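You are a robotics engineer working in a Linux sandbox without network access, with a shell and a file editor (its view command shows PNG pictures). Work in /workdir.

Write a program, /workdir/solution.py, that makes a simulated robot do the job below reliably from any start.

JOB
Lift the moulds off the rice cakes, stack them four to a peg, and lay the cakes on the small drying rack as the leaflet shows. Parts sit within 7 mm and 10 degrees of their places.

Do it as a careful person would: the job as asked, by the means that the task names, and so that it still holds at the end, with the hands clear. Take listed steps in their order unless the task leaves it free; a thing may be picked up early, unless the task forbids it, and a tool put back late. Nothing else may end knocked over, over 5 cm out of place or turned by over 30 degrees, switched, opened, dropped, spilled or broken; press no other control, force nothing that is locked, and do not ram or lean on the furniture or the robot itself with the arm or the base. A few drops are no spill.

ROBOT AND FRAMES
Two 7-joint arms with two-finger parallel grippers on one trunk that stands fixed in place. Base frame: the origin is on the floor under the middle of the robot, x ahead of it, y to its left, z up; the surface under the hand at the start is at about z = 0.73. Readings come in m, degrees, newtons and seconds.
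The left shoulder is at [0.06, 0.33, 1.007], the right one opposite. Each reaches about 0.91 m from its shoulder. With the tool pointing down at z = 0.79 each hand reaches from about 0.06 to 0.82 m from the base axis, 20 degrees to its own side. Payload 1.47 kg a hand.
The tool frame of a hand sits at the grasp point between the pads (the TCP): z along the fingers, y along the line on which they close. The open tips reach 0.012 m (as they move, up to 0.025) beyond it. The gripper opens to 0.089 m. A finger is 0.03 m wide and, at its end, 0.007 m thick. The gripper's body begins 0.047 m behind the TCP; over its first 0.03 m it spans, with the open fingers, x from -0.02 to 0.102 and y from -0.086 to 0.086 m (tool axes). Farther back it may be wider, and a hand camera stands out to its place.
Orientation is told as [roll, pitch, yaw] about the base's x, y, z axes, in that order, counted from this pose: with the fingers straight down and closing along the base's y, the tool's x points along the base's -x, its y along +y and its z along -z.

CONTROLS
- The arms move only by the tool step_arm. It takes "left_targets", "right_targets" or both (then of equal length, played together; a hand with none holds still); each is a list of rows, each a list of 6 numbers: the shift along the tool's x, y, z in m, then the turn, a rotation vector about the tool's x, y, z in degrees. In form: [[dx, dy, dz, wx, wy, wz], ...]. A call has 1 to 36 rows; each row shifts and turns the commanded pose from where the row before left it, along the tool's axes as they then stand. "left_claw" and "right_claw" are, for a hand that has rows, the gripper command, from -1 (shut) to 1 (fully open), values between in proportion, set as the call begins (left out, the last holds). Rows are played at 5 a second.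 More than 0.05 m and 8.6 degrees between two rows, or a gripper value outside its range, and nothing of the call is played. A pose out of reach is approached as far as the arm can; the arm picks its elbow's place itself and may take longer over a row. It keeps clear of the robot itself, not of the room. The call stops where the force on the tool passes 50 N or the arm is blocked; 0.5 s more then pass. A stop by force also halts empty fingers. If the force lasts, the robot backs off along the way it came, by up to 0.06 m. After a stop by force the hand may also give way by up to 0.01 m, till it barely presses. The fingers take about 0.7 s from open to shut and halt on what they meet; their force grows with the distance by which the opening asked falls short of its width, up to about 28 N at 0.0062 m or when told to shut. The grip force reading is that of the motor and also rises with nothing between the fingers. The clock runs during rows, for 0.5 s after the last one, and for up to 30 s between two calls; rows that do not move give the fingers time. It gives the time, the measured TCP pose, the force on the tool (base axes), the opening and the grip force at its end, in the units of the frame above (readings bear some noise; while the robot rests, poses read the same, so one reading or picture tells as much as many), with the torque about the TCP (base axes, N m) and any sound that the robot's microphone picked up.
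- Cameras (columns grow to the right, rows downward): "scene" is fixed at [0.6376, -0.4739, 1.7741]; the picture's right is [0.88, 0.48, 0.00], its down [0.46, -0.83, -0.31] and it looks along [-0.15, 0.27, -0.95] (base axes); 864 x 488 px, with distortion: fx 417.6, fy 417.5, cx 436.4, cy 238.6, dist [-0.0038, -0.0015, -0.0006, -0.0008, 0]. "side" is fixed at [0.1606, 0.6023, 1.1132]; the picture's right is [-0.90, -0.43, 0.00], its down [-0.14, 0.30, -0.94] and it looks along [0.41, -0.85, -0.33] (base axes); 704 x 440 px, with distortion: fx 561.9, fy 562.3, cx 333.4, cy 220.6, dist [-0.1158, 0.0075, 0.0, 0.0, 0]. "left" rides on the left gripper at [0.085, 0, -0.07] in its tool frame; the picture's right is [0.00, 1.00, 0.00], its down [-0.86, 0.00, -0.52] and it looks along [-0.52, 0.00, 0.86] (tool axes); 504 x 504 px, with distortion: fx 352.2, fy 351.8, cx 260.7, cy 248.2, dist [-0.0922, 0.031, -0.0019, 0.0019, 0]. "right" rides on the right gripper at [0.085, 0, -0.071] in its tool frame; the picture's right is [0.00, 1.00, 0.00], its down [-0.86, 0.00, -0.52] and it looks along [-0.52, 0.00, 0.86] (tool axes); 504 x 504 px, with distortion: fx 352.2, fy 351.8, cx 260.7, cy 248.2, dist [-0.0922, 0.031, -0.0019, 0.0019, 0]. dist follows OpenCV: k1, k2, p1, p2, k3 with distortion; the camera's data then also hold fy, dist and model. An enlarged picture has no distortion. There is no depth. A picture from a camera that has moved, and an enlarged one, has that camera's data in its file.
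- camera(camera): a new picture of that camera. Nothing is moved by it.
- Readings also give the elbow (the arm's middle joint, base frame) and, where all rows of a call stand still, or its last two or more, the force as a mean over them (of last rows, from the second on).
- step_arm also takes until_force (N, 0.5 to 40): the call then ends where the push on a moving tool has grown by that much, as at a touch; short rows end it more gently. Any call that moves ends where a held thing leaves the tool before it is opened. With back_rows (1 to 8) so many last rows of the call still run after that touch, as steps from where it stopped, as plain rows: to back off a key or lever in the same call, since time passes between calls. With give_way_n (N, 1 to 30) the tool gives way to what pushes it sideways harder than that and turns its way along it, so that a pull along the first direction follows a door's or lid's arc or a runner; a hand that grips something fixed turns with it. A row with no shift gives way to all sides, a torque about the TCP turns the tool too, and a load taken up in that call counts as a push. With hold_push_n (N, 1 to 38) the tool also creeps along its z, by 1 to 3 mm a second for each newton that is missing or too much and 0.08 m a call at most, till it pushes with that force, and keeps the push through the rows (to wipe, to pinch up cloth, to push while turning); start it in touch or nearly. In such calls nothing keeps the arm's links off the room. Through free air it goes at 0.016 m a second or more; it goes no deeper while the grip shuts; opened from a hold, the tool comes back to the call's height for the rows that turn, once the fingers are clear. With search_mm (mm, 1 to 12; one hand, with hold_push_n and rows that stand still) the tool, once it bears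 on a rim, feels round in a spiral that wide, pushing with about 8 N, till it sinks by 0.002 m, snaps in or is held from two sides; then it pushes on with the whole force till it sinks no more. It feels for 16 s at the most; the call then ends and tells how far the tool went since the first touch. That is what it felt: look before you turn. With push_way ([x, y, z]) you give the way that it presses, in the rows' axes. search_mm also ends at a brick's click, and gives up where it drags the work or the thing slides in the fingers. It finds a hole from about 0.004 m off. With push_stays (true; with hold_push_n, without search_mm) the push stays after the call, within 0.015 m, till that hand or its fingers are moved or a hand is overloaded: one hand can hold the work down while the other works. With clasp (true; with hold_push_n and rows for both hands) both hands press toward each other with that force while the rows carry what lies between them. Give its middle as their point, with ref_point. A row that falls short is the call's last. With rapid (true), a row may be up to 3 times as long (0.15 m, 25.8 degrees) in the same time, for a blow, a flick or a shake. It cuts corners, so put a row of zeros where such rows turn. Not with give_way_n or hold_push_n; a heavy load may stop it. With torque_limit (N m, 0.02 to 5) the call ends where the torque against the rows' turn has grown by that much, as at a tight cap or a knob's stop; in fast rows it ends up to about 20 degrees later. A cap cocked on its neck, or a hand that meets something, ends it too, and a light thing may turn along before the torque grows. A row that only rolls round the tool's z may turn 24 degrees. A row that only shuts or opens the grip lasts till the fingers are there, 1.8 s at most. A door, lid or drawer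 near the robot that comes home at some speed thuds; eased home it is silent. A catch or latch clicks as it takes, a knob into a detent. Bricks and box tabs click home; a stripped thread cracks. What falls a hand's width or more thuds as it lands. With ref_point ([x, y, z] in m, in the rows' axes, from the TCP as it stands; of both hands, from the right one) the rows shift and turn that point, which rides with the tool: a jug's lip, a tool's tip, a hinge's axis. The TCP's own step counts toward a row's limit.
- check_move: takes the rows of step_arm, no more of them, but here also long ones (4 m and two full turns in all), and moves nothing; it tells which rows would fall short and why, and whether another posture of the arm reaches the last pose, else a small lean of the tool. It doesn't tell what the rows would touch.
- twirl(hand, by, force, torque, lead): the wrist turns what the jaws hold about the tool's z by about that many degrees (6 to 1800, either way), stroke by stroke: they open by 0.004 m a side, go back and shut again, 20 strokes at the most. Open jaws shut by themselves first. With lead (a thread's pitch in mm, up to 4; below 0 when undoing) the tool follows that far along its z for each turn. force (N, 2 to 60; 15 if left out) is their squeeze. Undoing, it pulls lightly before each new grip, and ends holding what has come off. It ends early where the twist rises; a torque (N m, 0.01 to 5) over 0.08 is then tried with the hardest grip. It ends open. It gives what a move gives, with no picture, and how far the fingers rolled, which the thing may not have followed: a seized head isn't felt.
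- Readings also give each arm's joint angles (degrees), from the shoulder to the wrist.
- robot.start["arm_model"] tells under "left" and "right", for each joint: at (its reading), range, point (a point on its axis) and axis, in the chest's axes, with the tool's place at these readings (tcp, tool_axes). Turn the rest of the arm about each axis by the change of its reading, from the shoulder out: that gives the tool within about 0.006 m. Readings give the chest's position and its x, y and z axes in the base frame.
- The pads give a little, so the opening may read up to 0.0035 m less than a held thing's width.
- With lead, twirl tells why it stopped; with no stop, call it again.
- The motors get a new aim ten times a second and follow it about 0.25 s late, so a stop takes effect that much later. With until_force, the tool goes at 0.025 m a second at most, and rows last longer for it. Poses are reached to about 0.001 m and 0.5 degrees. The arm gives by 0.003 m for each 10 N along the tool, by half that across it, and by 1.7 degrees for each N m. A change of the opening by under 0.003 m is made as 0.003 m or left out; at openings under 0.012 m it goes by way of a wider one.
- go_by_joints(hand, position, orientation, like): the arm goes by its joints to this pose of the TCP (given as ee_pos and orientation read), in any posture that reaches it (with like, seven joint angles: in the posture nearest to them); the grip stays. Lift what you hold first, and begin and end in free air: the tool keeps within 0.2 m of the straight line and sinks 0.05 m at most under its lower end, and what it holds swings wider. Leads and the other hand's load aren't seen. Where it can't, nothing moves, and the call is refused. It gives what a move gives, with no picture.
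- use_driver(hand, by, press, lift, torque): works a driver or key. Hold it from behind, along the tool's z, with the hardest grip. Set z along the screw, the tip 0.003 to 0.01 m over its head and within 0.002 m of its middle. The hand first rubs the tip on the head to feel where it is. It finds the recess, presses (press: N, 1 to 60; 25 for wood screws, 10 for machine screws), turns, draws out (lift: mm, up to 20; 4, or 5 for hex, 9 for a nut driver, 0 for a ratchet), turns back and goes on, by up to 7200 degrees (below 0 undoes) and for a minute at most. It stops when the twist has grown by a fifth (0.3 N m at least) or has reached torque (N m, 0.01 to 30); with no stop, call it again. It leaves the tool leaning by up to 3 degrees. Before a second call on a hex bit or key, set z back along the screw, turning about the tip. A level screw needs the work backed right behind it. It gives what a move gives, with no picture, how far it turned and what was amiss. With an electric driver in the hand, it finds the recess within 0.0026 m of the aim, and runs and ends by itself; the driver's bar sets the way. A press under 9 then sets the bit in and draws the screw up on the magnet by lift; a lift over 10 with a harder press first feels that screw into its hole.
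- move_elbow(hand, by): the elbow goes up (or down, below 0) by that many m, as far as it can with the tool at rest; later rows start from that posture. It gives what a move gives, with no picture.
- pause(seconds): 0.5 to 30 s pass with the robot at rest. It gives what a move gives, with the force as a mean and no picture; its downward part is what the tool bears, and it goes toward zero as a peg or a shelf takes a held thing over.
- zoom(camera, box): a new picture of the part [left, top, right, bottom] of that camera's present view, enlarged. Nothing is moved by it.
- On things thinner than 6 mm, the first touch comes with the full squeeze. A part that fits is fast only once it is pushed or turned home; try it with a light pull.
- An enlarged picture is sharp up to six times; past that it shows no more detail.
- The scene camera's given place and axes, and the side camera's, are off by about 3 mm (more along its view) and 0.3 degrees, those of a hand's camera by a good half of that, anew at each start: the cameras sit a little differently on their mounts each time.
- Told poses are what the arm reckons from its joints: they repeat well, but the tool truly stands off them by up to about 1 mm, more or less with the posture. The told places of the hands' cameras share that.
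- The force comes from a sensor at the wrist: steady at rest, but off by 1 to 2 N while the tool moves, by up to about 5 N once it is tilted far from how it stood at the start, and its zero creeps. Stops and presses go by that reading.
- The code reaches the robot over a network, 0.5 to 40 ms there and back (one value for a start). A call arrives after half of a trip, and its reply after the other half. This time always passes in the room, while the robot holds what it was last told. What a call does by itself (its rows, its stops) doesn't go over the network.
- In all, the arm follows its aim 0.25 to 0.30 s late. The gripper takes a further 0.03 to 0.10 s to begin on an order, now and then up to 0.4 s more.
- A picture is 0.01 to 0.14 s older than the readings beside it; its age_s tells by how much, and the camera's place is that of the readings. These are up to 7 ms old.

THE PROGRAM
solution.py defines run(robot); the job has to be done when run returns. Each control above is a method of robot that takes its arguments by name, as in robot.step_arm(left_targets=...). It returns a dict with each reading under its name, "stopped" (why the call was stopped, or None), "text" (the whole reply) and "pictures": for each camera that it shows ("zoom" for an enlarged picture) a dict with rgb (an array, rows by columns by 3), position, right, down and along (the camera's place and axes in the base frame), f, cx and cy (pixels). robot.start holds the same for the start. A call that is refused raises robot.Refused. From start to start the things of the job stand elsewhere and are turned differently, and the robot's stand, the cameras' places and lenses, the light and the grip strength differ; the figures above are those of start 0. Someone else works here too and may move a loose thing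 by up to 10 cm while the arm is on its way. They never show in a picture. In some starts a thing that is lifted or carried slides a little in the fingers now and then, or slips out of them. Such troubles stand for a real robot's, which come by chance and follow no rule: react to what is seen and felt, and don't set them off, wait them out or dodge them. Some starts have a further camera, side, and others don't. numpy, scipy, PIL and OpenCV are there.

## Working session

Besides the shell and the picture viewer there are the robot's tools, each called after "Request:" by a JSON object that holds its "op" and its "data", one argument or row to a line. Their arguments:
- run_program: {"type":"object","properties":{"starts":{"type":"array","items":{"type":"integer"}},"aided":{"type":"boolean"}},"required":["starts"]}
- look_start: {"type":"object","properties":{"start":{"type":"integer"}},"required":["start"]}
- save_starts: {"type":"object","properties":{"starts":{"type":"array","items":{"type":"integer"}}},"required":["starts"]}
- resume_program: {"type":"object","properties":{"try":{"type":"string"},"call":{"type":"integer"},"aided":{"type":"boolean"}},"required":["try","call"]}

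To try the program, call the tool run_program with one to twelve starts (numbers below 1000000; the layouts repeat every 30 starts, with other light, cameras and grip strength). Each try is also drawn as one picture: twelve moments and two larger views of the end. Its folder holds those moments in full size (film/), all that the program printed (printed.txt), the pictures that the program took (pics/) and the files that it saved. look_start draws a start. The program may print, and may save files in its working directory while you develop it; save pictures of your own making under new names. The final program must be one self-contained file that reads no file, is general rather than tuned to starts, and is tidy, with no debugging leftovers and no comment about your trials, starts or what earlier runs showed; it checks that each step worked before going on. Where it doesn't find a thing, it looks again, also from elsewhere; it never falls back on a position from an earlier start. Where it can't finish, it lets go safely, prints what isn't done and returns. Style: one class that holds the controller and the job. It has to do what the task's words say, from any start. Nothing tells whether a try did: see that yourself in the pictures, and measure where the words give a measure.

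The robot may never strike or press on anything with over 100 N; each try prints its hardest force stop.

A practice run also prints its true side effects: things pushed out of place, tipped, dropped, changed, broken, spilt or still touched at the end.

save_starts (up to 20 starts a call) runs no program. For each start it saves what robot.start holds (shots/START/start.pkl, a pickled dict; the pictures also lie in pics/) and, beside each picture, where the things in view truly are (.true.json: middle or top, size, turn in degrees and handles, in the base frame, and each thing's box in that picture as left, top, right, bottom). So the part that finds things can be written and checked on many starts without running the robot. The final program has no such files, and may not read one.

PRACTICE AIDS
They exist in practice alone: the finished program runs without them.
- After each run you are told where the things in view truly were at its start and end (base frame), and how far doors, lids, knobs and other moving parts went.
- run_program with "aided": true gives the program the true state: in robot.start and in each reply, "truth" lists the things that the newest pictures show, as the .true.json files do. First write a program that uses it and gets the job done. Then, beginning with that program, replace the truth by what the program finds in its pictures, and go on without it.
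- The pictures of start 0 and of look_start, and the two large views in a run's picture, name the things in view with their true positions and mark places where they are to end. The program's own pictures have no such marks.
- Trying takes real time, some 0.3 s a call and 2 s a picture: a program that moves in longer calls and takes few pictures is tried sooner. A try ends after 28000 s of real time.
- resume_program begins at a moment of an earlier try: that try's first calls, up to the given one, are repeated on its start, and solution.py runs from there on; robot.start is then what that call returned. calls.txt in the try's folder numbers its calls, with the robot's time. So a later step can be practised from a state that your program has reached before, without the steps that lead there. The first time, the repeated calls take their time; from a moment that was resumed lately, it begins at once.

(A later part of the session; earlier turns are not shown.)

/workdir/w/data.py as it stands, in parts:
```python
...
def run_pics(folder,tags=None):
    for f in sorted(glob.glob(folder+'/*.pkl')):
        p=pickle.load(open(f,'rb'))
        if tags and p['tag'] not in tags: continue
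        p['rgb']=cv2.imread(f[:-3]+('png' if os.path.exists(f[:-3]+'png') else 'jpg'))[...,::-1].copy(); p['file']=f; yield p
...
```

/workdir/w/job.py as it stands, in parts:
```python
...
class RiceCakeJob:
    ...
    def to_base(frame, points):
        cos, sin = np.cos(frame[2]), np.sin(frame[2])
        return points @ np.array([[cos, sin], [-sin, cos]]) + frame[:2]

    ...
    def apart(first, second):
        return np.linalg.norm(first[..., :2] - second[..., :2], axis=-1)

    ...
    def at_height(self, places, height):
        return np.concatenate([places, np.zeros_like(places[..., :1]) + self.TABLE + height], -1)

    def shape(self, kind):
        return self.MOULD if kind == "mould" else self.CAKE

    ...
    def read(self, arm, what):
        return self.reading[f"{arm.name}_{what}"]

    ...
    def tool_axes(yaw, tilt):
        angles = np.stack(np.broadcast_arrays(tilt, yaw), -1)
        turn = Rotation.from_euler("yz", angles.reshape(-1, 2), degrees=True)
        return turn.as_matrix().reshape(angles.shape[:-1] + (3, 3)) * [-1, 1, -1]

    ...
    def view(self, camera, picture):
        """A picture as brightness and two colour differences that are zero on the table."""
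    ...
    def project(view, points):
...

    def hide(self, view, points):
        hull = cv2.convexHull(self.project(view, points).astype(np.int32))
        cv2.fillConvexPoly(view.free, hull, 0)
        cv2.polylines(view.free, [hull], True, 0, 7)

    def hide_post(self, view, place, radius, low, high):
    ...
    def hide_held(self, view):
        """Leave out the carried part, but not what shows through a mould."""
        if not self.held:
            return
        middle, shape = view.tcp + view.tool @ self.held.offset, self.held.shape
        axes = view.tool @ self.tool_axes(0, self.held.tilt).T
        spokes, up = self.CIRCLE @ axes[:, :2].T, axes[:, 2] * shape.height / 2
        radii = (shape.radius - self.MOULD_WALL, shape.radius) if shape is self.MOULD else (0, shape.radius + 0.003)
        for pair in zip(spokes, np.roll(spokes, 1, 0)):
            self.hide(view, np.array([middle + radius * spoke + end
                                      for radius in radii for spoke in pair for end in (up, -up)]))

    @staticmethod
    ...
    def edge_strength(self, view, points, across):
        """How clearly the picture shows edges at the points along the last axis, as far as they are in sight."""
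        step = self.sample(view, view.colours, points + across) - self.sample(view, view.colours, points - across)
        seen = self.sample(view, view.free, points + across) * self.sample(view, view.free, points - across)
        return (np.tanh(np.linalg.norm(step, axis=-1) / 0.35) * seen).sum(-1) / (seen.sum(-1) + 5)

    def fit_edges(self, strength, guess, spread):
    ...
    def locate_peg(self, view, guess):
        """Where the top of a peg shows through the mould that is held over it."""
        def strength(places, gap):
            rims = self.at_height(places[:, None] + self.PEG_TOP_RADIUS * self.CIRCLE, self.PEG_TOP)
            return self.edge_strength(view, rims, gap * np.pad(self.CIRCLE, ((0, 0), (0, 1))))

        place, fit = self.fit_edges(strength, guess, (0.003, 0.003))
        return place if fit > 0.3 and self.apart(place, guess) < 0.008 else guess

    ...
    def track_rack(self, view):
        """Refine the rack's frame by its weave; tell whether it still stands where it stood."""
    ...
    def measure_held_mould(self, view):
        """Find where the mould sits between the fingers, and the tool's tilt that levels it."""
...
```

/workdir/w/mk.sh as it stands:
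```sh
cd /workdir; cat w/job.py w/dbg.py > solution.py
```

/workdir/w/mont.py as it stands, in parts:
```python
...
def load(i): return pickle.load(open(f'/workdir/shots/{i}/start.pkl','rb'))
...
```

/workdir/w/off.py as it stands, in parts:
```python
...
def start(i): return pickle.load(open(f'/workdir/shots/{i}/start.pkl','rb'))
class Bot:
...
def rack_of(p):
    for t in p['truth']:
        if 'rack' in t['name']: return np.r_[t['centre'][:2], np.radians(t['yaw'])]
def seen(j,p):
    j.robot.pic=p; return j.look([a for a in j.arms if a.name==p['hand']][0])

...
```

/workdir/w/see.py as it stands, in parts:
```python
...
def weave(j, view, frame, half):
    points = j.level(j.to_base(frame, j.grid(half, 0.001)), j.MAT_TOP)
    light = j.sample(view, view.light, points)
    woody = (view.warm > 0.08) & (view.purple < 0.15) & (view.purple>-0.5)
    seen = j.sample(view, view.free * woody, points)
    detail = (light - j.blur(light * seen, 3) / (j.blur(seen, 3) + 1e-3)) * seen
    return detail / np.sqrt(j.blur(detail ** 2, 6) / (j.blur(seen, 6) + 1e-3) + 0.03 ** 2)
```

```bash
cd /workdir; sed -n 860,1146p w/job.py
```

```text
    def in_plain_sight(self, view, part):
        points = self.outline(view, part.place[None], np.array([0.012, 0.031]), part.base, part.base + 0.015)
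        return (self.apart(part.place, view.position) < self.sight_radius(view) - 0.02
                and self.sample(view, view.free, points).mean() > 0.8)

    def update_parts(self, view):
        """Take in the parts that a view shows, and forget those that it shows to be gone."""
        for peg in self.to_base(self.rack, self.PEGS):
            self.hide_post(view, peg, self.MOULD.radius + 0.002, self.RACK_TOP, self.PEG_TOP)
        found = self.parts_in(view)
        self.parts = [part for part in self.parts if self.twin(part, found) or not self.in_plain_sight(view, part)]
        for new in found:
            old = self.twin(new, self.parts)
            if old is None:
                self.parts.append(new)
            elif new.doubt < 1.15 * old.doubt or self.apart(new.place, old.place) > 0.008:
                vars(old).update(vars(new))

    def measure_held_mould(self, view):
        """Find where the mould sits between the fingers, and the tool's tilt that levels it."""
        def strength(tries, gap):
            middles = (view.tcp + tries[:, :3] @ view.tool.T)[:, None]
            axes = self.tool_axes(0, tries[:, 3]) @ view.tool.T
            spokes, up = self.CIRCLE @ axes[:, :2], axes[:, 2:] * self.MOULD.height / 2
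            outer, inner = self.MOULD.radius, self.MOULD.radius - self.MOULD_WALL
            facing = ((view.position - middles - outer * spokes) * spokes).sum(-1, keepdims=True) > 0
            return sum(self.edge_strength(view, middles + end + radius * spokes, gap * spokes)
                       for radius, end in ((outer, up), (inner, up), (np.where(facing, outer, inner), -up)))

        held = self.held
        expected = np.r_[held.offset, held.tilt]
        best, _ = max((self.fit_edges(strength, expected + (0, 0, 0, turn), (0.003, 0.001, 0.003, 6))
                       for turn in (0, -16, 16, -32, 32)), key=lambda fit: fit[1])
        # A freshly taken mould usually sits as it was gripped, so the typical difference is the camera's error.
        if held.fresh:
            held.arm.fit_errors.append(np.clip(best - expected, -self.FIT_ERROR, self.FIT_ERROR))
        held.offset, held.tilt = best[:3], best[3]
        self.hide_held(view)
        best = best - np.median(held.arm.fit_errors, 0)
        held.offset, held.tilt, held.fresh = best[:3], best[3], False

    def still_held(self, view):
        """Tell by the grip's force, and for a soft cake by its colour and grain too."""
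        force = self.read(self.held.arm, "grasp_force")
        if self.held.kind == "mould":
            return force > 3 and self.read(self.held.arm, "grip_width") > self.MOULD.tight + 0.0015
        middle = view.tcp + view.tool @ self.held.offset
        place, base = middle[:2], middle[2] - self.TABLE - self.CAKE.height / 2
        top = self.at_height(place + self.grid((0.013, 0.013), 0.001), base + self.CAKE.height)
        grain = np.median(self.sample(view, np.abs(view.light - self.blur(view.light, 5)), top))
        return force > 1.0 or (grain > 0.025 and self.cake_kind(view, place, base) == self.held.kind)

    # ------------------------------------------------------------------ moving a part

    def approach(self, route):
        """Come down on a part in stages, looking at each; tell whether the fingers are around it."""
        arm, part, pose = route.arm, route.part, route.pose
        offset = self.grip_offsets(part.shape, pose[4])
        self.travel(arm, self.raised(pose), part.shape.wide)
        part.doubt = np.inf
        for lift, step in ((self.CLOSE_LOOK, 0.012), (0.0, 0.004)):
            self.update_parts(self.look(arm))
            pose = self.tool_poses(self.at_height(part.place, part.base + part.shape.height / 2), offset, *pose[3:])
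            if not (any(other is part for other in self.loose_parts(part.kind))
                    and self.apart(pose, arm.pose) < 0.015
                    and self.clearance(pose, part.shape.wide, part) > -0.001):
                return False
            if self.descend(arm, self.raised(pose, lift), self.CAKE.guard, step) > 0.004:
                return False
        return True

    def descend(self, arm, pose, guard, step):
        """Go straight down to a pose, allowing for the arm's sag and stopping at a touch; return the height left."""
        aim = pose + np.r_[arm.pose[:3] - self.measured(arm)[0], 0, 0]
        self.move(arm, np.r_[aim[:2], arm.pose[2], aim[3:]], aim, guard=guard, step=step)
        return self.measured(arm)[0][2] - pose[2]

    def pick(self, route):
        """Take a part and lift it; tell whether it has come along."""
        arm, part = route.arm, route.part
        if not self.approach(route):
            return False
        self.set_jaws(arm, part.shape.tight)
        self.parts = [other for other in self.parts if other is not part]
        self.held = Record(arm=arm, kind=part.kind, shape=part.shape, tilt=route.pose[4], fresh=True,
                           offset=self.grip_offsets(part.shape, route.pose[4]))
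        self.rise(arm)
        return self.check_load() is not None

    def put_pose(self, spot):
        """The best pose that holds the carried part level at a spot, if there is one."""
        held = self.held
        if abs(held.tilt) > 25 or self.blocked(spot, held.shape):
            return None
        poses, cost = self.stances(held.arm, spot, held.shape, held.shape.loose,
                                   np.array([held.tilt]), held.offset[None])
        cost = cost[0] + np.abs(poses[0, :, 3] - held.arm.pose[3]) / 60
        return poses[0, cost.argmin()] if np.isfinite(cost.min()) else None

    def held_pose(self, spot, yaw):
        middle = self.at_height(spot.place, spot.base + self.held.shape.height / 2)
        return self.tool_poses(middle, self.held.offset, yaw, self.held.tilt)

    def check_load(self):
        """Look at the carried part; return the view past it, or None if it has slipped out."""
        view = self.look(self.held.arm)
        if not self.still_held(view):
            self.held = None
            return None
        if self.held.kind == "mould":
            self.measure_held_mould(view)
        else:
            self.hide_held(view)
        return view

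    def lower(self, pose, slack=0.012):
        """Lower the carried part by feel, and let go if it has arrived."""
        arm, shape = self.held.arm, self.held.shape
        if self.descend(arm, pose, shape.guard, 0.004) > slack:
            return False
        self.set_jaws(arm, shape.loose)
        self.held = None
        self.rise(arm)
        return True

    def deliver(self, slot):
        """Bring the carried part to its slot, following the rack if it has been moved."""
        arm, wary = self.held.arm, True
        for _ in range(8):
            pose = self.put_pose(self.spot(slot))
            if pose is None:
                return False
            arrived = self.travel(arm, self.raised(pose))
            view = self.check_load()
            if view is None:
                return False
            if not arrived:
                continue
            if not self.track_rack(view) and wary:
                wary = not self.rack_stayed()
                continue
            spot = self.spot(slot)
            if slot.kind == "mould":
                spot.place = self.locate_peg(view, spot.place)
            self.update_parts(view)
            pose = self.held_pose(spot, pose[3])
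            if self.put_pose(spot) is None or abs(pose[4] - arm.pose[4]) > 4:
                continue
            if slot.kind == "mould":
                pose[2] = max(pose[2] - 0.001, self.TABLE + self.PEG_TOP - self.PALM + 0.0015)
            else:
                self.descend(arm, self.raised(pose, self.CLOSE_LOOK), self.CAKE.guard, 0.012)
                view = self.check_load()
                if view is None:
                    return False
                if not self.track_rack(view) and wary:
                    wary = False
                    continue
            if self.lower(pose):
                return True
        return False

    def spare_spots(self):
        """Free spots in the trays, and for a mould on the mat, those in reach of both arms first."""
        cells = self.grid((0.08, 0.04), 0.02).reshape(-1, 2)
        frames = self.trays + [self.mat_frame()] * (self.held.kind == "mould")
        places = [place for frame in frames for place in self.to_base(frame, cells)
                  if not self.in_the_way(place, Record(radius=0.045))]
        places.sort(key=lambda place: max(self.apart(place, arm.shoulder) for arm in self.arms))
        return [Record(place=place, base=self.support(place)) for place in places]

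    def set_aside(self):
        """Put the carried part down on a free spot, or at worst on whatever is under it."""
        arm = self.held.arm
        self.held.tilt = np.clip(self.held.tilt, -16, 16)
        for _ in range(4):
            spot, pose = next(((spot, pose) for spot in self.spare_spots()
                               if (pose := self.put_pose(spot)) is not None), (None, None))
            if spot is None:
                break
            arrived = self.travel(arm, self.raised(pose))
            view = self.check_load()
            if view is None:
                return
            self.held.tilt = pose[4]
            self.update_parts(view)
            if arrived and not self.blocked(spot, self.held.shape) and self.lower(pose):
                break
        if self.held:
            self.lower(self.held_pose(Record(place=arm.pose[:2], base=0.0), arm.pose[3]), np.inf)
        self.update_parts(self.look(arm))

    def transfer(self, route):
        """Move one part and see where it has ended."""
        if not self.pick(route):
            self.failed_picks.append(route.pose)
            self.survey(route.part.place)
        elif route.slot and self.deliver(route.slot):
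            if route.slot.kind == "mould":
                self.stacks[route.slot.peg] += 1
                self.count_moulds(route.slot.peg)
            elif self.track_rack(view := self.look(route.arm)):
                self.update_parts(view)
            else:
                self.survey_rack()
        elif self.held:
            self.set_aside()

    # ------------------------------------------------------------------ the job

    def search(self, kind):
        """Look around, farther and farther, until every part of a kind is accounted for."""
        hand = next((arm for arm in self.arms if arm.name == self.active), self.arms[1]).pose[:2]
        middles = sorted((frame[:2] for frame in (self.rack, *self.trays)), key=lambda place: self.apart(place, hand))
        steps = [(self.scan, hand)] + [(self.survey, place) for place in middles]
        steps += [(self.count_moulds, peg) for peg in range(len(self.PEGS)) if kind == "mould"]
        steps += [(self.scan, place + way)
                  for way in ((-0.17, 0), (0.15, 0), (0, 0.17), (0, -0.1)) for place in middles]
        for step, target in steps:
            if self.missing(kind):
                step(target)

    def inspect(self):
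        """Measure everything on the rack afresh."""
        self.survey_rack()
        for peg in range(len(self.PEGS)):
            self.count_moulds(peg)
        for part in self.parts:
            part.doubt = np.inf
        for side in (-0.07, 0.07):
            view = self.look_over(self.to_base(self.rack, self.MAT_MIDDLE + (side, 0)), 0.24)
            if view and self.track_rack(view):
                self.update_parts(view)

    def prepare(self):
        """Find the trays, the rack and the parts; failing that, try again with the arms moved aside."""
        cameras = [camera for camera in ("scene", "side") if camera in self.robot.start["pictures"]]
        for places in ((), ((0.42, 0.50), (0.30, -0.50)), ((0.36, 0.25), (0.36, -0.25))):
            for arm, place in zip(self.arms, np.array(places)):
                self.move(arm, np.r_[self.at_height(place, 0.28), arm.pose[3], 0])
            for camera in cameras:
                if (self.find_layout(self.view(camera, self.robot.camera(camera=camera)["pictures"][camera]))
                        and all(self.survey_tray(*side) for side in enumerate(self.arms)) and self.survey_rack()):
                    return True
        return False

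    def next_route(self):
        """The next transfer in the leaflet's order, after a search for parts that are missing."""
        for kind in self.KINDS:
            if self.missing(kind) > self.written_off.get(kind, 0):
                self.search(kind)
                self.written_off[kind] = self.missing(kind)
            if self.open_slots(kind) and self.loose_parts(kind):
                if route := self.plan(kind) or self.plan_clearing(kind):
                    return route
        return None

    def work(self):
        """Do the job, inspect it, and mend what is wanting, less fussily in each round."""
        for tolerance in self.TOLERANCES:
            self.tolerance, self.written_off = tolerance, {}
            while self.transfers < self.MAX_TRANSFERS and (route := self.next_route()):
                self.transfers += 1
                self.transfer(route)
            self.inspect()
            if not any(map(self.open_slots, self.KINDS)):
                return

    def finish(self):
        if self.held:
            self.set_aside()
        for arm in self.arms:
            if arm.name == self.active:
                self.park(arm)

    def run(self):
        for stage in (lambda: self.prepare() and self.work(), self.finish):
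            try:
                stage()
            except self.robot.Refused as refusal:
                print(f"The robot refused a call: {refusal}")
        undone = [f"{len(self.open_slots(kind))} {kind}" for kind in self.KINDS if self.open_slots(kind)]
        print("Not in place: " + ", ".join(undone) if undone else "All moulds are stacked and all cakes laid out.")


def run(robot):
    RiceCakeJob(robot).run()
```

```bash
cd /workdir/w; cat u4.py; echo -----; cat u12.py; echo -----; cat off.py; echo ----; cat dbg.py; echo ---; cat sum.sh; cat acc.py; cat data.py
```

```text
from off import *
import glob,os
np.set_printoptions(precision=1)
def disc(j,v,peg):
    h=j.held; axes=v.tool@j.tool_axes(0,h.tilt).T; mid=v.tcp+v.tool@h.offset
    sp=np.pad(j.CIRCLE,((0,0),(0,1)))@axes.T; up=axes[:,2]*.0075
    for a,b in zip(sp,np.roll(sp,1,0)):
        q=j.project(v,np.array([mid+r*s+e*up for r in(.0258,.0297) for s in(a,b) for e in(-1.1,1.1)])); cv2.fillConvexPoly(v.free,cv2.convexHull(q.astype(np.int32)),0)
    v.free=cv2.erode(v.free,np.ones((3,3)))
    col=np.dstack([v.light,v.warm,v.purple])
    def score(P,gap):
        a,b=(j.at_height(P[:,None]+(.0197+s*gap)*j.CIRCLE,j.PEG_TOP) for s in(-1,1))
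        seen=j.sample(v,v.free,a)*j.sample(v,v.free,b)
        return (np.tanh(np.linalg.norm(j.sample(v,col,a)-j.sample(v,col,b),axis=-1)/.4)*seen).sum(-1)/(seen.sum(-1)+5)
    r=j.best_fit(lambda P:score(P,.001),peg,(.003,.003)); r=j.best_fit(lambda P:score(P,.0005),r,(.0007,.0007),3)
    return r,score(r[None],.0005)[0]
A=[];ims=[]
for d in sorted(glob.glob(f'/workdir/runs/{sys.argv[1]}_start*')):
    i=int(d.split('start')[1]); out=[]
    for p in run_pics(d,('check_load',)):
        st=p['state']
        if st['held'].kind!='mould': continue
        j=J(Bot(start(i%30))); vars(j).update(st); j.weave=np.load(d+'/weave.npy')
        v=seen(j,p); tr=rack_of(p); free=v.free.copy()
        if tr is None or j.apart(j.to_base(tr,j.PEGS),v.tcp).min()>.03: continue
        m=[t for t in p['truth'] if 'mould' in t['name'] and np.linalg.norm(np.array(t['centre'])-v.tcp)<.03]
        if not m or m[0]['tilt']>5: continue
        j.held.fresh=False; j.held.arm.fit_errors=[np.zeros(4)]
        j.measure_held_mould(v); j.track_rack(v)
        k=j.apart(j.to_base(tr,j.PEGS),v.tcp).argmin(); tp=j.to_base(tr,j.PEGS[k]); wp=j.to_base(j.rack,j.PEGS[k])
        flat=J.tool_axes(j.held.arm.pose[3],0)[:2,:2]; dp=j.locate_peg(v,wp); sc=dp is not wp
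        raw=v.tcp+v.tool@j.held.offset; c=np.array(m[0]['centre'])
        res=v.position+(raw-v.position)*(c[2]-v.position[2])/(raw[2]-v.position[2])
        e=lambda peg,mo:((peg-tp)-(mo[:2]-c[:2]))@flat*1000
        out.append(np.r_[e(wp,raw),e(wp,res),e(dp,raw),e(dp,res),sc*10])
        if len(out)==2:
            im=cv2.resize(p['rgb'][...,::-1],None,fx=2,fy=2)
            for q in j.project(v,j.at_height(dp+.0197*j.CIRCLE,j.PEG_TOP)): cv2.circle(im,tuple(np.round(q*2+.5).astype(int)),1,(0,0,255),-1)
            ims.append(im[350:800,300:750])
    o=np.array(out); A+=out; print(i,len(o),o.mean(0),o.std(0),flush=True)
A=np.array(A); print('mean',A.mean(0),'\nstd',A.std(0),'\nmax',np.abs(A).max(0))
cv2.imwrite('/tmp/a.png',np.vstack([np.hstack(ims[:4]),np.hstack(ims[4:8])]))
-----
from off import *
np.set_printoptions(precision=1)
for p in run_pics('/workdir/runs/013_start9',('check_load',)):
    if int(p['file'].split('/')[-1][:3])>22: break
    j=J(Bot(start(9))); vars(j).update(p['state']); v=seen(j,p)
    j.held.offset=np.array([0,0,.0167]); j.held.tilt=0.; j.held.fresh=False; j.held.arm.fit_errors=[np.zeros(4)]
    t=time.time(); j.measure_held_mould(v); t=time.time()-t
    m=[t for t in p['truth'] if 'mould' in t['name'] and np.linalg.norm(np.array(t['centre'])-v.tcp)<.03]
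    sc=[0]
    print(p['file'][-18:],j.held.offset*1000,round(j.held.tilt,1),'tool tilt',j.held.arm.pose[4].round(1),m and ((m[0]['centre']-v.tcp)@v.tool*1000,m[0]['tilt']),round(float(sc[0]),2),round(t,1))
-----
"""offline helpers for job.py"""
import sys; sys.path.insert(0,'/workdir/w')
import job,pickle,json,time,numpy as np,cv2
from job import RiceCakeJob as J, Record
from data import *
import layouts
np.set_printoptions(precision=3,suppress=True,linewidth=200)
def start(i): return pickle.load(open(f'/workdir/shots/{i}/start.pkl','rb'))
class Bot:
    class Refused(Exception): pass
    def __init__(s,st): s.start=st; s.pic=None
    def camera(s,camera): return dict(s.pic['cur'],pictures={camera:s.pic})
def rack_of(p):
    for t in p['truth']:
        if 'rack' in t['name']: return np.r_[t['centre'][:2], np.radians(t['yaw'])]
def seen(j,p):
    j.robot.pic=p; return j.look([a for a in j.arms if a.name==p['hand']][0])

def true_trays(T):
    out=[]
    for sg in (1,-1):
        P=np.array([p for k,p in T['cakes'] if sg*(p[1]-T['rack'][1])>0]); v=np.linalg.svd(P-P.mean(0))[2][0]; v*=np.sign(v[0]); out.append(np.r_[P.mean(0),np.arctan2(v[1],v[0])])
    return out
----

# ===== debug harness =====
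import time, pickle, copy, traceback
np.set_printoptions(precision=3, suppress=True, linewidth=220)
LOG = open('log.txt', 'w', buffering=1)
def log(*a): print(*a, file=LOG)
class Debug(RiceCakeJob):
    n = 0; all_truth = {}
    def move(self, arm, *g, **k):
        ok = super().move(arm, *g, **k); r = self.reading; place, _ = self.measured(arm)
        extra = [(q, r[q]) for q in r if not q.startswith(('left_', 'right_', 'chest', 'stopped')) and 'allow' not in q and q not in ('text', 'clock', 'pictures', 'truth')]
        log(f"    mv {arm.name[0]} t={r['clock']} {g[-1]} {'ok' if ok else 'SHORT'} err{((place - g[-1][:3]) * 1000).round(1)} F{self.read(arm, 'wrist_force')} w{self.read(arm, 'grip_width')} g{self.read(arm, 'grasp_force')} J{np.round(self.read(arm, 'joint angles')).astype(int)}", k, r['stopped'] or '', extra or '')
        return ok
    def set_jaws(self, arm, o):
        super().set_jaws(arm, o); log(f"    jaws w{self.read(arm, 'grip_width')} g{self.read(arm, 'grasp_force')} F{self.read(arm, 'wrist_force')}")
    def look(self, arm):
        v = super().look(arm); self.n += 1; r = self.reading; p = dict(r['pictures'][arm.name]); rgb = p.pop('rgb')
        tag = traceback.extract_stack()[-2].name
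        cv2.imwrite(f'{self.n:03d}_{tag}.jpg', rgb[..., ::-1], [cv2.IMWRITE_JPEG_QUALITY, 97, cv2.IMWRITE_JPEG_SAMPLING_FACTOR, cv2.IMWRITE_JPEG_SAMPLING_FACTOR_444])
        state = {k: getattr(self, k) for k in ('trays', 'borders', 'parts', 'casts', 'stacks', 'rack', 'held', 'arms')}
        pickle.dump(dict(p, cur={k: x for k, x in r.items() if k not in ('pictures', 'arm_model')}, truth=r.get('truth'), hand=arm.name, tag=tag, state=state), open(f'{self.n:03d}_{tag}.pkl', 'wb'))
        note = ''
        if r.get('truth'):
            self.all_truth = {k: t for k, t in self.all_truth.items() if not any(self.apart(np.array(u['centre']), np.array(t['centre'])) < .02 for u in r['truth'])} | {(t['name'], tuple(t['centre'])): t for t in r['truth']}
            for t in r['truth']:
                c = np.array(t['centre'])
                if 'rack' in t['name']: self.true_rack = np.r_[c[:2], np.radians(t['yaw'])]
                elif np.linalg.norm(c - v.tcp) < 0.045 and self.held: note += f" true-in-hand {t['name'][:5]} {((c - v.tcp) @ v.tool * 1000).round(1)} tilt {t['tilt']}"
        log(f'  look {self.n} {tag} {arm.name}' + note)
        return v
    def match(self, image, pattern, frame, turns, step):
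        f, q = super().match(image, pattern, frame, turns, step); self.lastfit = q
        if pattern is self.weave: log(f'    weave fit {q:.2f} shift {((f[:2] - frame[:2]) * 1000).round(1)} {np.degrees(f[2] - frame[2]):.1f}')
        else: log(f'    outline {f} fit {q:.2f}')
        return f, q
    def update_parts(self, v):
        before = list(self.parts); super().update_parts(v)
        if self.weave is not None and not hasattr(self, 'saved'): self.saved = 1; np.save('weave.npy', self.weave)
        new = [p for p in self.parts if not any(p is q for q in before)]; gone = [p for p in before if not any(p is q for q in self.parts)]
        f = lambda L: ' '.join(f'{p.kind}{p.place}' for p in L)
        if new or gone: log('    parts', '+ ' + f(new) if new else '', '- ' + f(gone) if gone else '')
    def find_layout(self, v):
        r = super().find_layout(v); log('  find_layout', r, self.rack, self.trays)
        if ZOOM and r and v.camera == 'scene':
            c = self.project(v, self.at_height(self.rack[:2] + (0.2, 0), 0.06))
            try: cv2.imwrite('leaf.png', self.robot.zoom(camera='scene', box=[int(c[0] - 70), max(int(c[1] - 55), 0), int(c[0] + 70), int(c[1] + 55)])['pictures']['zoom']['rgb'][..., ::-1])
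            except Exception as e: log('zoom', e)
        return r
    def still_held(self, v):
        r = super().still_held(v)
        if not r: log('LOST', self.held.kind)
        return r
    def measure_held_mould(self, v):
        was = np.r_[self.held.offset * 1000, self.held.tilt].round(1); super().measure_held_mould(v); log('    in hand', was, '->', np.r_[self.held.offset * 1000, self.held.tilt].round(1))
    def locate_peg(self, v, g):
        r = super().locate_peg(v, g); log('    peg top', ((r - g) * 1000).round(1), 'NOT FOUND' if r is g else ''); return r
    def transfer(self, r):
        log(f'TRANSFER {r.part.kind} {r.part.place} {r.arm.name} cost {r.cost:.1f} pose {r.pose} slot {r.slot and r.slot.local} t={self.reading["clock"]}')
        true = [np.array(t['centre'][:2]) for t in self.all_truth.values() if r.part.kind[:4] in t['name'] and self.apart(np.array(t['centre']), r.part.place) < .015]
        was = r.part.place; super().transfer(r)
        if true: log('  PICK err planned', ((was - true[0]) * 1000).round(1), 'final', ((r.part.place - true[0]) * 1000).round(1))
        if r.slot and r.slot.kind != 'mould':
            s = self.spot(r.slot).place; near = [p for p in self.parts if self.apart(p.place, s) < 0.03]
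            true = [(self.to_local(self.true_rack, np.array(t['centre'])) - r.slot.local, t['tilt']) for t in self.reading.get('truth') or [] if 'cake' in t['name'] and self.apart(np.array(t['centre']), s) < 0.03]
            log('  RESULT seen', [((self.to_local(self.rack, p.place) - r.slot.local) * 1000).round(1) for p in near], 'true', [((e * 1000).round(1), t) for e, t in true])
def wrap(name):
    def f(self, *a, **k):
        if name in ('search', 'inspect', 'set_aside', 'survey_rack', 'plan_clearing', 'survey'): log(name.upper(), a)
        r = getattr(RiceCakeJob, name)(self, *a, **k); log(f'  {name} -> {(r * 1000).round(1) if name == "calibrate" else bool(r) if name == "plan_clearing" else r}', self.stacks if name == 'count_moulds' else ''); return r
    setattr(Debug, name, f)
for name in ('pick', 'deliver', 'count_moulds', 'search', 'inspect', 'set_aside', 'survey_rack', 'survey_tray', 'raise_elbow', 'calibrate', 'stack_in', 'plan_clearing', 'survey', 'approach'): wrap(name)
def run(robot):
    j = Debug(robot)
    try: j.run()
    except Exception: log(traceback.format_exc()); print(traceback.format_exc()[-600:])
    log('END', j.reading['clock'], [(s.kind[0], ((j.to_local(j.rack, p.place) - s.local) * 1000).round(1).tolist()) for s in j.slots if s.kind != 'mould' and (p := j.occupant(s))])
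ZOOM = True
---
# usage: sum.sh run-number
cd /workdir
for d in runs/$1_start*; do echo "== $d $(grep -c TRANSFER $d/log.txt) transfers; $(grep END $d/log.txt | cut -c1-12) $(cat $d/printed.txt | tail -2 | cut -c1-150)"; grep -n "LOST\|SEARCH\|SET_ASIDE\|PLAN_CLEARING\|SURVEY (\|-> False\|Traceback\|held thing\|blocked\|50 N" $d/log.txt | sed -e 's/mv \(.\) t=\([0-9.]*\).*\(held thing\|blocked\|50 N\).*/mv \1 \2 \3/' | cut -c1-90 | head -${2:-12}; done
import sys,re,glob,numpy as np
np.set_printoptions(precision=1,suppress=True,linewidth=200)
for d in sorted(glob.glob(f'/workdir/runs/{sys.argv[1]}_start*')):
    S,T=[],[]; c=[]
    for l in open(d+'/log.txt'):
        if 'RESULT' in l:
            a=[np.array(eval(x)) for x in re.findall(r'array\((\[.*?\])\)',l)]
            if len(a)==2: S.append(a[0]);T.append(a[1])
        if 'stack_in ->' in l: c.append(float(l.split('->')[1]))
    S,T,c=np.array(S),np.array(T),np.array(c); e=c-c.round()
    if len(S): print(d[-8:],'seen mean',S.mean(0),'max',np.linalg.norm(S,axis=1).max().round(1),'| true mean',T.mean(0),'max',np.linalg.norm(T,axis=1).max().round(1),'| true-seen',(T-S).mean(0),'sd',(T-S).std(0),'| count err %.2f %.2f n%d'%(e.min(),e.max(),len(c)))
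import os,pickle,glob,json,cv2,numpy as np
def run_pics(folder,tags=None):
    for f in sorted(glob.glob(folder+'/*.pkl')):
        p=pickle.load(open(f,'rb'))
        if tags and p['tag'] not in tags: continue
        p['rgb']=cv2.imread(f[:-3]+('png' if os.path.exists(f[:-3]+'png') else 'jpg'))[...,::-1].copy(); p['file']=f; yield p
def start_pics(i):
    s=pickle.load(open(f'/workdir/shots/{i}/start.pkl','rb'))
    for c,p in s['pictures'].items():
        yield dict(p,cur=s,hand=c,truth=json.load(open(f'/workdir/shots/{i}/pics/000_{c}.true.json'))['things'],tag='start',file=f'{i}_{c}')
```

```bash
cd /workdir/w; cp job.py job_v2.py; python3 - <<'E'
import re
s=open('job.py').read()
s=s.replace('''    def hide(self, view, points):
        hull = cv2.convexHull(self.project(view, points).astype(np.int32))
        cv2.fillConvexPoly(view.free, hull, 0)
        cv2.polylines(view.free, [hull], True, 0, 7)
''','''    def hide(self, view, points, border=7):
        hull = cv2.convexHull(self.project(view, points).astype(np.int32))
        cv2.fillConvexPoly(view.free, hull, 0)
        cv2.polylines(view.free, [hull], True, 0, border)
''')
s=s.replace('''            self.hide(view, np.array([middle + radius * spoke + end
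                                      for radius in radii for spoke in pair for end in (up, -up)]))
''','''            corners = [middle + radius * spoke + end for radius in radii for spoke in pair for end in (up, -up)]
            self.hide(view, np.array(corners), 3)
''')
open('job.py','w').write(s)
E
cat > u13.py <<'E'
from off import *
import glob
d='/workdir/runs/013_start10'; ims=[]
for p in run_pics(d,('check_load',)):
    st=p['state']
    if st['held'].kind!='mould': continue
    j=J(Bot(start(10))); vars(j).update(st); j.weave=np.load(d+'/weave.npy')
    v=seen(j,p); tr=rack_of(p)
    if tr is None or j.apart(j.to_base(tr,j.PEGS),v.tcp).min()>.03: continue
    j.held.fresh=False; j.held.arm.fit_errors=[np.zeros(4)]
    j.measure_held_mould(v); j.track_rack(v)
    k=j.apart(j.to_base(tr,j.PEGS),v.tcp).argmin(); tp=j.to_base(tr,j.PEGS[k]); wp=j.to_base(j.rack,j.PEGS[k])
    dp=j.locate_peg(v,wp); print(dp is wp,(dp-tp)*1000)
    im=(p['rgb'][...,::-1]*(0.5+0.5*v.free[...,None])).astype(np.uint8); im=cv2.resize(im,None,fx=2,fy=2)
    for q in j.project(v,j.at_height(dp+.0197*j.CIRCLE,j.PEG_TOP)): cv2.circle(im,tuple(np.round(q*2+.5).astype(int)),1,(0,0,255),-1)
    ims.append(im[350:800,300:750])
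    if len(ims)==3: break
cv2.imwrite('/tmp/a.png',np.hstack(ims))
E
python3 u13.py
```

```text
True [-1.189  1.049]
True [-0.296 -0.149]
True [ 0.421 -1.559]
```

View /tmp/a.png

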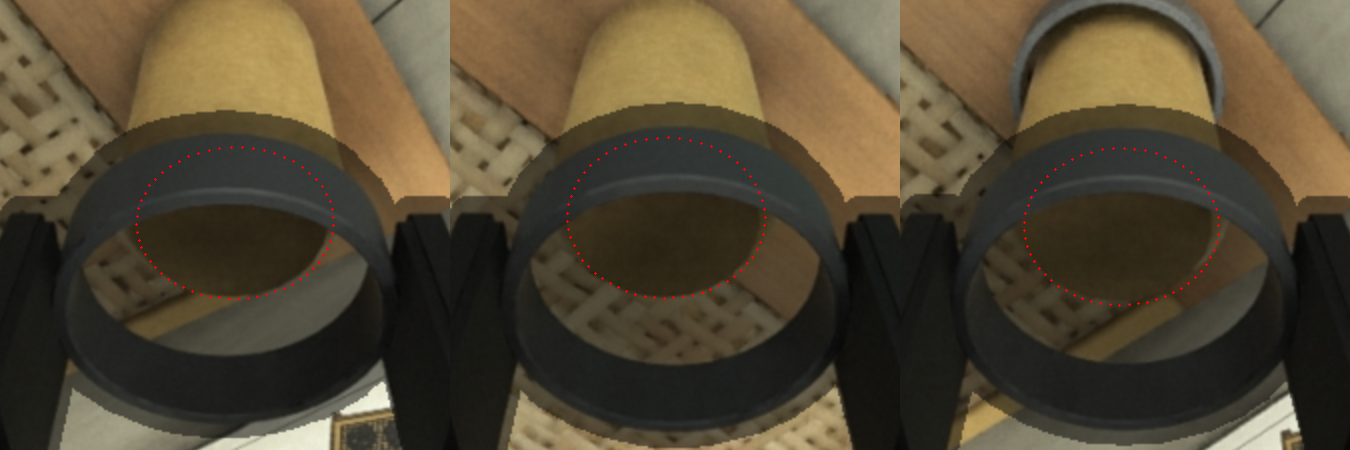

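```bash
cd /workdir/w; python3 - <<'E'
s=open('job.py').read()
s=s.replace('''        radii = (shape.radius - self.MOULD_WALL, shape.radius) if shape is self.MOULD else (0, shape.radius + 0.003)
''','''        hollow = self.held.kind == "mould"
        radii = (shape.radius - self.MOULD_WALL, shape.radius) if hollow else (0, shape.radius + 0.005)
''')
open('job.py','w').write(s)
E
python3 u13.py; time python3 u4.py 013; python3 u12.py
```

```text
False [-2.454  1.003]
False [-1.287 -0.385]
False [-1.503 -1.075]
10 5 [ 1.1  1.3 -0.3  1.3  1.8  0.3  0.4  0.3 10. ] [1.  0.4 0.9 0.4 0.9 0.4 0.8 0.4 0. ]
11 5 [-3.5  0.7 -3.5  0.7 -0.5 -0.1 -0.5 -0.1 10. ] [1.3 1.4 1.3 1.4 0.7 0.8 0.6 0.8 0. ]
12 5 [-0.9 -1.1  0.8 -1.1 -1.5 -0.7  0.2 -0.7 10. ] [2.1 0.6 2.2 0.7 0.6 0.5 0.7 0.5 0. ]
13 5 [-0.2  0.3 -0.   0.3  0.8  0.   1.   0.  10. ] [0.6 0.6 0.7 0.6 0.2 0.4 0.4 0.4 0. ]
14 7 [ 1.5  1.5  0.6  1.5  1.   0.7  0.   0.6 10. ] [0.9 0.6 1.  0.6 0.8 0.4 0.7 0.4 0. ]
15 5 [ 1.1  1.8  1.5  1.8  0.   1.4  0.3  1.4 10. ] [1.  0.7 1.2 0.7 0.5 0.4 0.5 0.4 0. ]
16 5 [-0.7 -0.3  1.3 -0.3 -1.8  0.2  0.2  0.2 10. ] [0.4 0.3 0.4 0.3 0.1 0.3 0.4 0.3 0. ]
9 7 [-2.6  1.3 -0.4  1.3 -1.7  0.3  0.5  0.2 10. ] [1.6 1.7 2.2 1.7 0.4 0.6 1.3 0.6 0. ]
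mean [-0.5  0.7  0.   0.7 -0.2  0.3  0.3  0.3 10. ] 
std [2.1 1.3 2.  1.3 1.4 0.7 0.8 0.7 0. ] 
max [ 5.1  2.7  5.4  2.7  3.5  1.9  3.5  1.9 10. ]
010_check_load.pkl [ 0.1  0.6 14.8] 1.6 tool tilt 0.0 (array([-2.1,  0.8, 16.5]), 0) 0.0 0.9
011_check_load.pkl [ 0.5  0.5 15.2] 1.9 tool tilt 1.8 (array([-1.6,  0.6, 16.5]), 2) 0.0 0.9
012_check_load.pkl [ 1.1  0.8 13.1] -23.5 tool tilt 1.9 (array([-0.2,  0. , 15.5]), 26) 0.0 0.9
013_check_load.pkl [ 0.6  0.9 13.5] -23.3 tool tilt -7.1 (array([-1. ,  0.5, 16.2]), 17) 0.0 0.9
014_check_load.pkl [6.8 0.2 0.5] 33.5 tool tilt 16.0 (array([-0.5,  0.1, 15.2]), 41) 0.0 1.0
015_check_load.pkl [ 2.1  0.4 12.6] -16.5 tool tilt 16.0 (array([-0.2,  0.1, 15.7]), 34) 0.0 1.0
019_check_load.pkl [ 3.4  0.5 12. ] 1.6 tool tilt 0.0 (array([ 1. ,  0.3, 15.8]), 0) 0.0 1.0
020_check_load.pkl [ 2.6  0.5 14.1] 1.3 tool tilt 1.9 (array([ 0.3,  0.5, 16.2]), 2) 0.0 1.0
021_check_load.pkl [ 2.   0.3 12.9] -23.8 tool tilt 1.8 (array([ 0.8,  0.1, 15.6]), 26) 0.0 0.9
022_check_load.pkl [ 0.6  0.5 13.5] -23.8 tool tilt -23.3 (array([ 0.3,  0.4, 15.6]), 2) 0.0 1.0
real	0m49.223s
user	0m48.800s
sys	0m0.689s
```

```bash
cd /workdir/w; cat > u14.py <<'E'
from off import *
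import glob,os
from multiprocessing import Pool
np.set_printoptions(precision=1)
def one(d):
    i=int(d.split('start')[1]); out=[]; errs={'left':[],'right':[]}; last=-5
    for p in run_pics(d,('check_load',)):
        st=p['state']; n=int(p['file'].split('/')[-1][:3]); fresh=n!=last+1; last=n
        if st['held'].kind!='mould': continue
        j=J(Bot(start(i%30))); vars(j).update(st); j.weave=np.load(d+'/weave.npy')
        v=seen(j,p); tr=rack_of(p)
        j.held.fresh=False; j.held.arm.fit_errors=[np.zeros(4)]
        exp=np.r_[j.held.offset,j.held.tilt]
        j.measure_held_mould(v); raw=np.r_[j.held.offset,j.held.tilt]
        if fresh: errs[p['hand']].append(np.clip(raw-exp,-j.FIT_ERROR,j.FIT_ERROR))
        if tr is None or j.apart(j.to_base(tr,j.PEGS),v.tcp).min()>.03: continue
        m=[t for t in p['truth'] if 'mould' in t['name'] and np.linalg.norm(np.array(t['centre'])-v.tcp)<.03]
        if not m or m[0]['tilt']>5: continue
        j.track_rack(v); bias=np.median(errs[p['hand']],0)
        k=j.apart(j.to_base(tr,j.PEGS),v.tcp).argmin(); tp=j.to_base(tr,j.PEGS[k]); wp=j.to_base(j.rack,j.PEGS[k])
        flat=J.tool_axes(j.held.arm.pose[3],0)[:2,:2]; dp=j.locate_peg(v,wp)
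        c=np.array(m[0]['centre']); ray=raw[:3]-(v.position-v.tcp)@v.tool
        A=raw[:3]-bias[:3]; B=raw[:3]-ray*bias[2]/ray[2]; C=raw[:3]-ray*(bias[:3]@ray)/(ray@ray)
        e=lambda peg,mo:((peg-tp)-((v.tcp+v.tool@mo)[:2]-c[:2]))@flat*1000
        out.append(np.r_[e(dp,raw[:3]),e(dp,A),e(dp,B),e(dp,C),e(wp,A)])
    o=np.array(out); print(i,len(o),o.mean(0),o.std(0),flush=True); return o
A=np.vstack(Pool(4).map(one,sorted(glob.glob(f'/workdir/runs/{sys.argv[1]}_start*'))))
print('raw A B C weaveA\nmean',A.mean(0),'\nrms',np.sqrt((A**2).mean(0)),'\nmax',np.abs(A).max(0))
E
nproc; time python3 u14.py 013
```

```text
2
11 5 [-0.5 -0.1 -1.5 -0.5 -0.3 -0.1 -0.9 -0.1 -4.5  0.3] [0.7 0.8 0.8 0.9 0.8 0.8 0.8 0.8 1.4 1.4]
10 5 [ 1.8  0.3 -0.4 -0.5 -0.4  0.3 -0.4  0.3 -1.1  0.5] [0.9 0.4 0.8 0.6 0.8 0.4 0.8 0.4 1.  0.5]
12 5 [-1.5 -0.7 -0.4 -1.1  1.1 -0.6  0.4 -0.7  0.2 -1.6] [0.6 0.5 1.3 0.6 1.  0.5 1.1 0.5 2.8 0.7]
13 5 [ 0.8  0.   0.6 -0.4  0.9  0.   0.7  0.  -0.5 -0.1] [0.2 0.4 0.2 1.  1.  0.4 0.5 0.4 0.7 0.6]
16 5 [-1.8  0.2 -0.5  1.5 -0.3  0.2 -0.4  0.2  0.6  0.9] [0.1 0.3 0.5 0.3 0.3 0.3 0.3 0.3 0.8 0.3]
15 5 [ 0.   1.4 -0.6  0.9  0.1  1.4 -0.2  1.4  0.5  1.3] [0.5 0.4 0.6 0.4 0.5 0.4 0.5 0.4 1.2 0.7]
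14 7 [ 1.   0.7 -1.3  1.5 -0.6  0.6 -0.8  0.6 -0.7  2.3] [0.8 0.4 0.8 0.4 0.8 0.4 0.7 0.4 0.9 0.6]
9 7 [-1.7  0.3 -0.6  0.6  0.5  0.2 -0.1  0.2 -1.5  1.6] [0.4 0.6 1.  0.6 0.7 0.6 0.7 0.6 2.  1.7]
raw A B C weaveA
mean [-0.2  0.3 -0.6  0.3  0.1  0.3 -0.2  0.3 -0.9  0.8] 
rms [1.4 0.8 1.2 1.2 1.  0.8 0.9 0.8 2.3 1.7] 
max [3.5 1.9 2.6 2.2 2.4 1.9 2.1 1.9 6.3 3.2]
real	1m12.935s
user	2m18.995s
sys	0m0.899s
```

```bash
cd /workdir/w; python3 - <<'E'
s=open('job.py').read()
s=s.replace('''        """How clearly the picture shows edges at the points along the last axis, as far as they are in sight."""''','''        """How clearly the picture shows edges, on average, along a line of points."""''')
s=s.replace('''        return (np.tanh(np.linalg.norm(step, axis=-1) / 0.35) * seen).sum(-1) / (seen.sum(-1) + 5)
''','''        return (np.tanh(np.linalg.norm(step, axis=-1) / 0.3) * seen).mean(-1)
''')
s=s.replace("return place if fit > 0.3 and self.apart(place, guess) < 0.008 else guess","return place if fit > 0.12 and self.apart(place, guess) < 0.008 else guess")
s=s.replace('''        # A freshly taken mould usually sits as it was gripped, so the typical difference is the camera's error.
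        if held.fresh:
            held.arm.fit_errors.append(np.clip(best - expected, -self.FIT_ERROR, self.FIT_ERROR))
        held.offset, held.tilt = best[:3], best[3]
        self.hide_held(view)
        best = best - np.median(held.arm.fit_errors, 0)
        held.offset, held.tilt, held.fresh = best[:3], best[3], False
''','''        # A freshly taken mould usually sits as it was gripped, so the typical difference is the camera's error.
        if held.fresh:
            held.arm.fit_errors.append(np.clip(best - expected, -self.FIT_ERROR, self.FIT_ERROR))
        held.offset, held.tilt, held.fresh = best[:3], best[3], False
        self.hide_held(view)
        # Across the line of sight the peg is seen with the same error, which then cancels.
        error, sight = np.median(held.arm.fit_errors, 0), held.offset - self.CAMERA
        held.offset, held.tilt = held.offset - sight * (error[:3] @ sight) / (sight @ sight), held.tilt - error[3]
''')
open('job.py','w').write(s)
E
sed -i 's/e(wp,A)\])/e(wp,A),(dp is wp)*10,j.fit_edges(lambda P,g:j.edge_strength(v,j.at_height(P[:,None]+.0197*j.CIRCLE,j.PEG_TOP),g*np.pad(j.CIRCLE,((0,0),(0,1)))),wp,(.003,.003))[1]*100])/' u14.py; python3 u12.py;  python3 u14.py 013
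```

```text
010_check_load.pkl [-0.1  0.5 15. ] 1.8 tool tilt 0.0 (array([-2.1,  0.8, 16.5]), 0) 0.0 0.9
011_check_load.pkl [ 0.1  0.5 15.5] 2.2 tool tilt 1.8 (array([-1.6,  0.6, 16.5]), 2) 0.0 0.9
012_check_load.pkl [-0.2  0.3 14.6] -23.3 tool tilt 1.9 (array([-0.2,  0. , 15.5]), 26) 0.0 0.9
013_check_load.pkl [-0.5  0.6 14.7] -23.0 tool tilt -7.1 (array([-1. ,  0.5, 16.2]), 17) 0.0 0.9
014_check_load.pkl [ 0.5  0.1 14.7] -23.0 tool tilt 16.0 (array([-0.5,  0.1, 15.2]), 41) 0.0 0.9
015_check_load.pkl [ 1.5  0.5 13.3] -16.2 tool tilt 16.0 (array([-0.2,  0.1, 15.7]), 34) 0.0 0.9
019_check_load.pkl [ 1.8  0.4 14.4] 1.9 tool tilt 0.0 (array([ 1. ,  0.3, 15.8]), 0) 0.0 0.9
020_check_load.pkl [ 1.7  0.4 14.9] 2.2 tool tilt 1.9 (array([ 0.3,  0.5, 16.2]), 2) 0.0 0.9
021_check_load.pkl [ 1.1  0.1 13.9] -23.5 tool tilt 1.8 (array([ 0.8,  0.1, 15.6]), 26) 0.0 0.9
022_check_load.pkl [-0.1  0.3 14.3] -23.5 tool tilt -23.3 (array([ 0.3,  0.4, 15.6]), 2) 0.0 0.9
13 5 [ 1.1 -0.   0.7 -0.4  1.1 -0.   0.9 -0.  -0.3 -0.1  0.  36.3] [0.3 0.5 0.2 1.  1.1 0.4 0.6 0.4 0.7 0.6 0.  3. ]
11 5 [-0.4 -0.1 -1.7 -0.6 -0.4 -0.1 -1.  -0.1 -4.7  0.2  0.  33.8] [0.9 0.8 1.1 0.9 1.1 0.8 1.1 0.8 1.6 1.4 0.  8.4]
12 5 [-1.2 -0.6 -1.  -1.1  0.8 -0.6 -0.  -0.6 -0.3 -1.6  0.  39.5] [0.9 0.5 1.  0.6 1.2 0.5 1.  0.5 2.5 0.8 0.  8.5]
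10 5 [ 2.1  0.3 -0.4 -0.5 -0.2  0.3 -0.3  0.3 -1.1  0.5  0.  37.6] [0.7 0.4 0.6 0.6 0.7 0.4 0.6 0.4 0.8 0.5 0.  5.5]
15 5 [ 0.1  1.4 -0.6  0.8  0.   1.4 -0.2  1.4  0.6  1.2  0.  41.5] [0.5 0.4 0.7 0.4 0.5 0.4 0.5 0.4 1.3 0.7 0.  7.8]
16 5 [-1.4  0.3 -0.6  1.5 -0.3  0.3 -0.4  0.3  0.5  0.9  0.  39.9] [0.4 0.4 0.7 0.4 0.6 0.4 0.6 0.4 1.  0.3 0.  5.4]
14 7 [ 1.1  0.7 -1.3  1.5 -0.6  0.6 -0.9  0.6 -0.7  2.4  0.  43.7] [0.8 0.4 0.7 0.4 0.7 0.4 0.7 0.4 0.9 0.6 0.  6.4]
9 7 [-1.2  0.4 -0.4  0.6  0.8  0.3  0.2  0.3 -1.3  1.7  0.  36.5] [0.6 0.7 1.1 0.7 0.9 0.7 0.9 0.7 2.  1.7 0.  1.8]
raw A B C weaveA
mean [ 0.   0.3 -0.7  0.3  0.1  0.3 -0.2  0.3 -0.9  0.8  0.  38.7] 
rms [ 1.4  0.8  1.2  1.2  1.1  0.8  1.   0.8  2.3  1.7  0.  39.4] 
max [ 3.5  1.9  2.8  2.2  2.8  1.9  2.3  1.9  6.6  3.2  0.  53.5]
```

```bash
cd /workdir/w; sed -i 's/fit > 0.12 and self.apart(place, guess)/fit > 0.18 and self.apart(place, guess)/' job.py; sed -i 's/^ZOOM = True/ZOOM = None/' dbg.py; awk 'length>120' job.py; cd ..; sh w/mk.sh; python3 -c "import ast;ast.parse(open('solution.py').read())"
```

```text
(no output)
```

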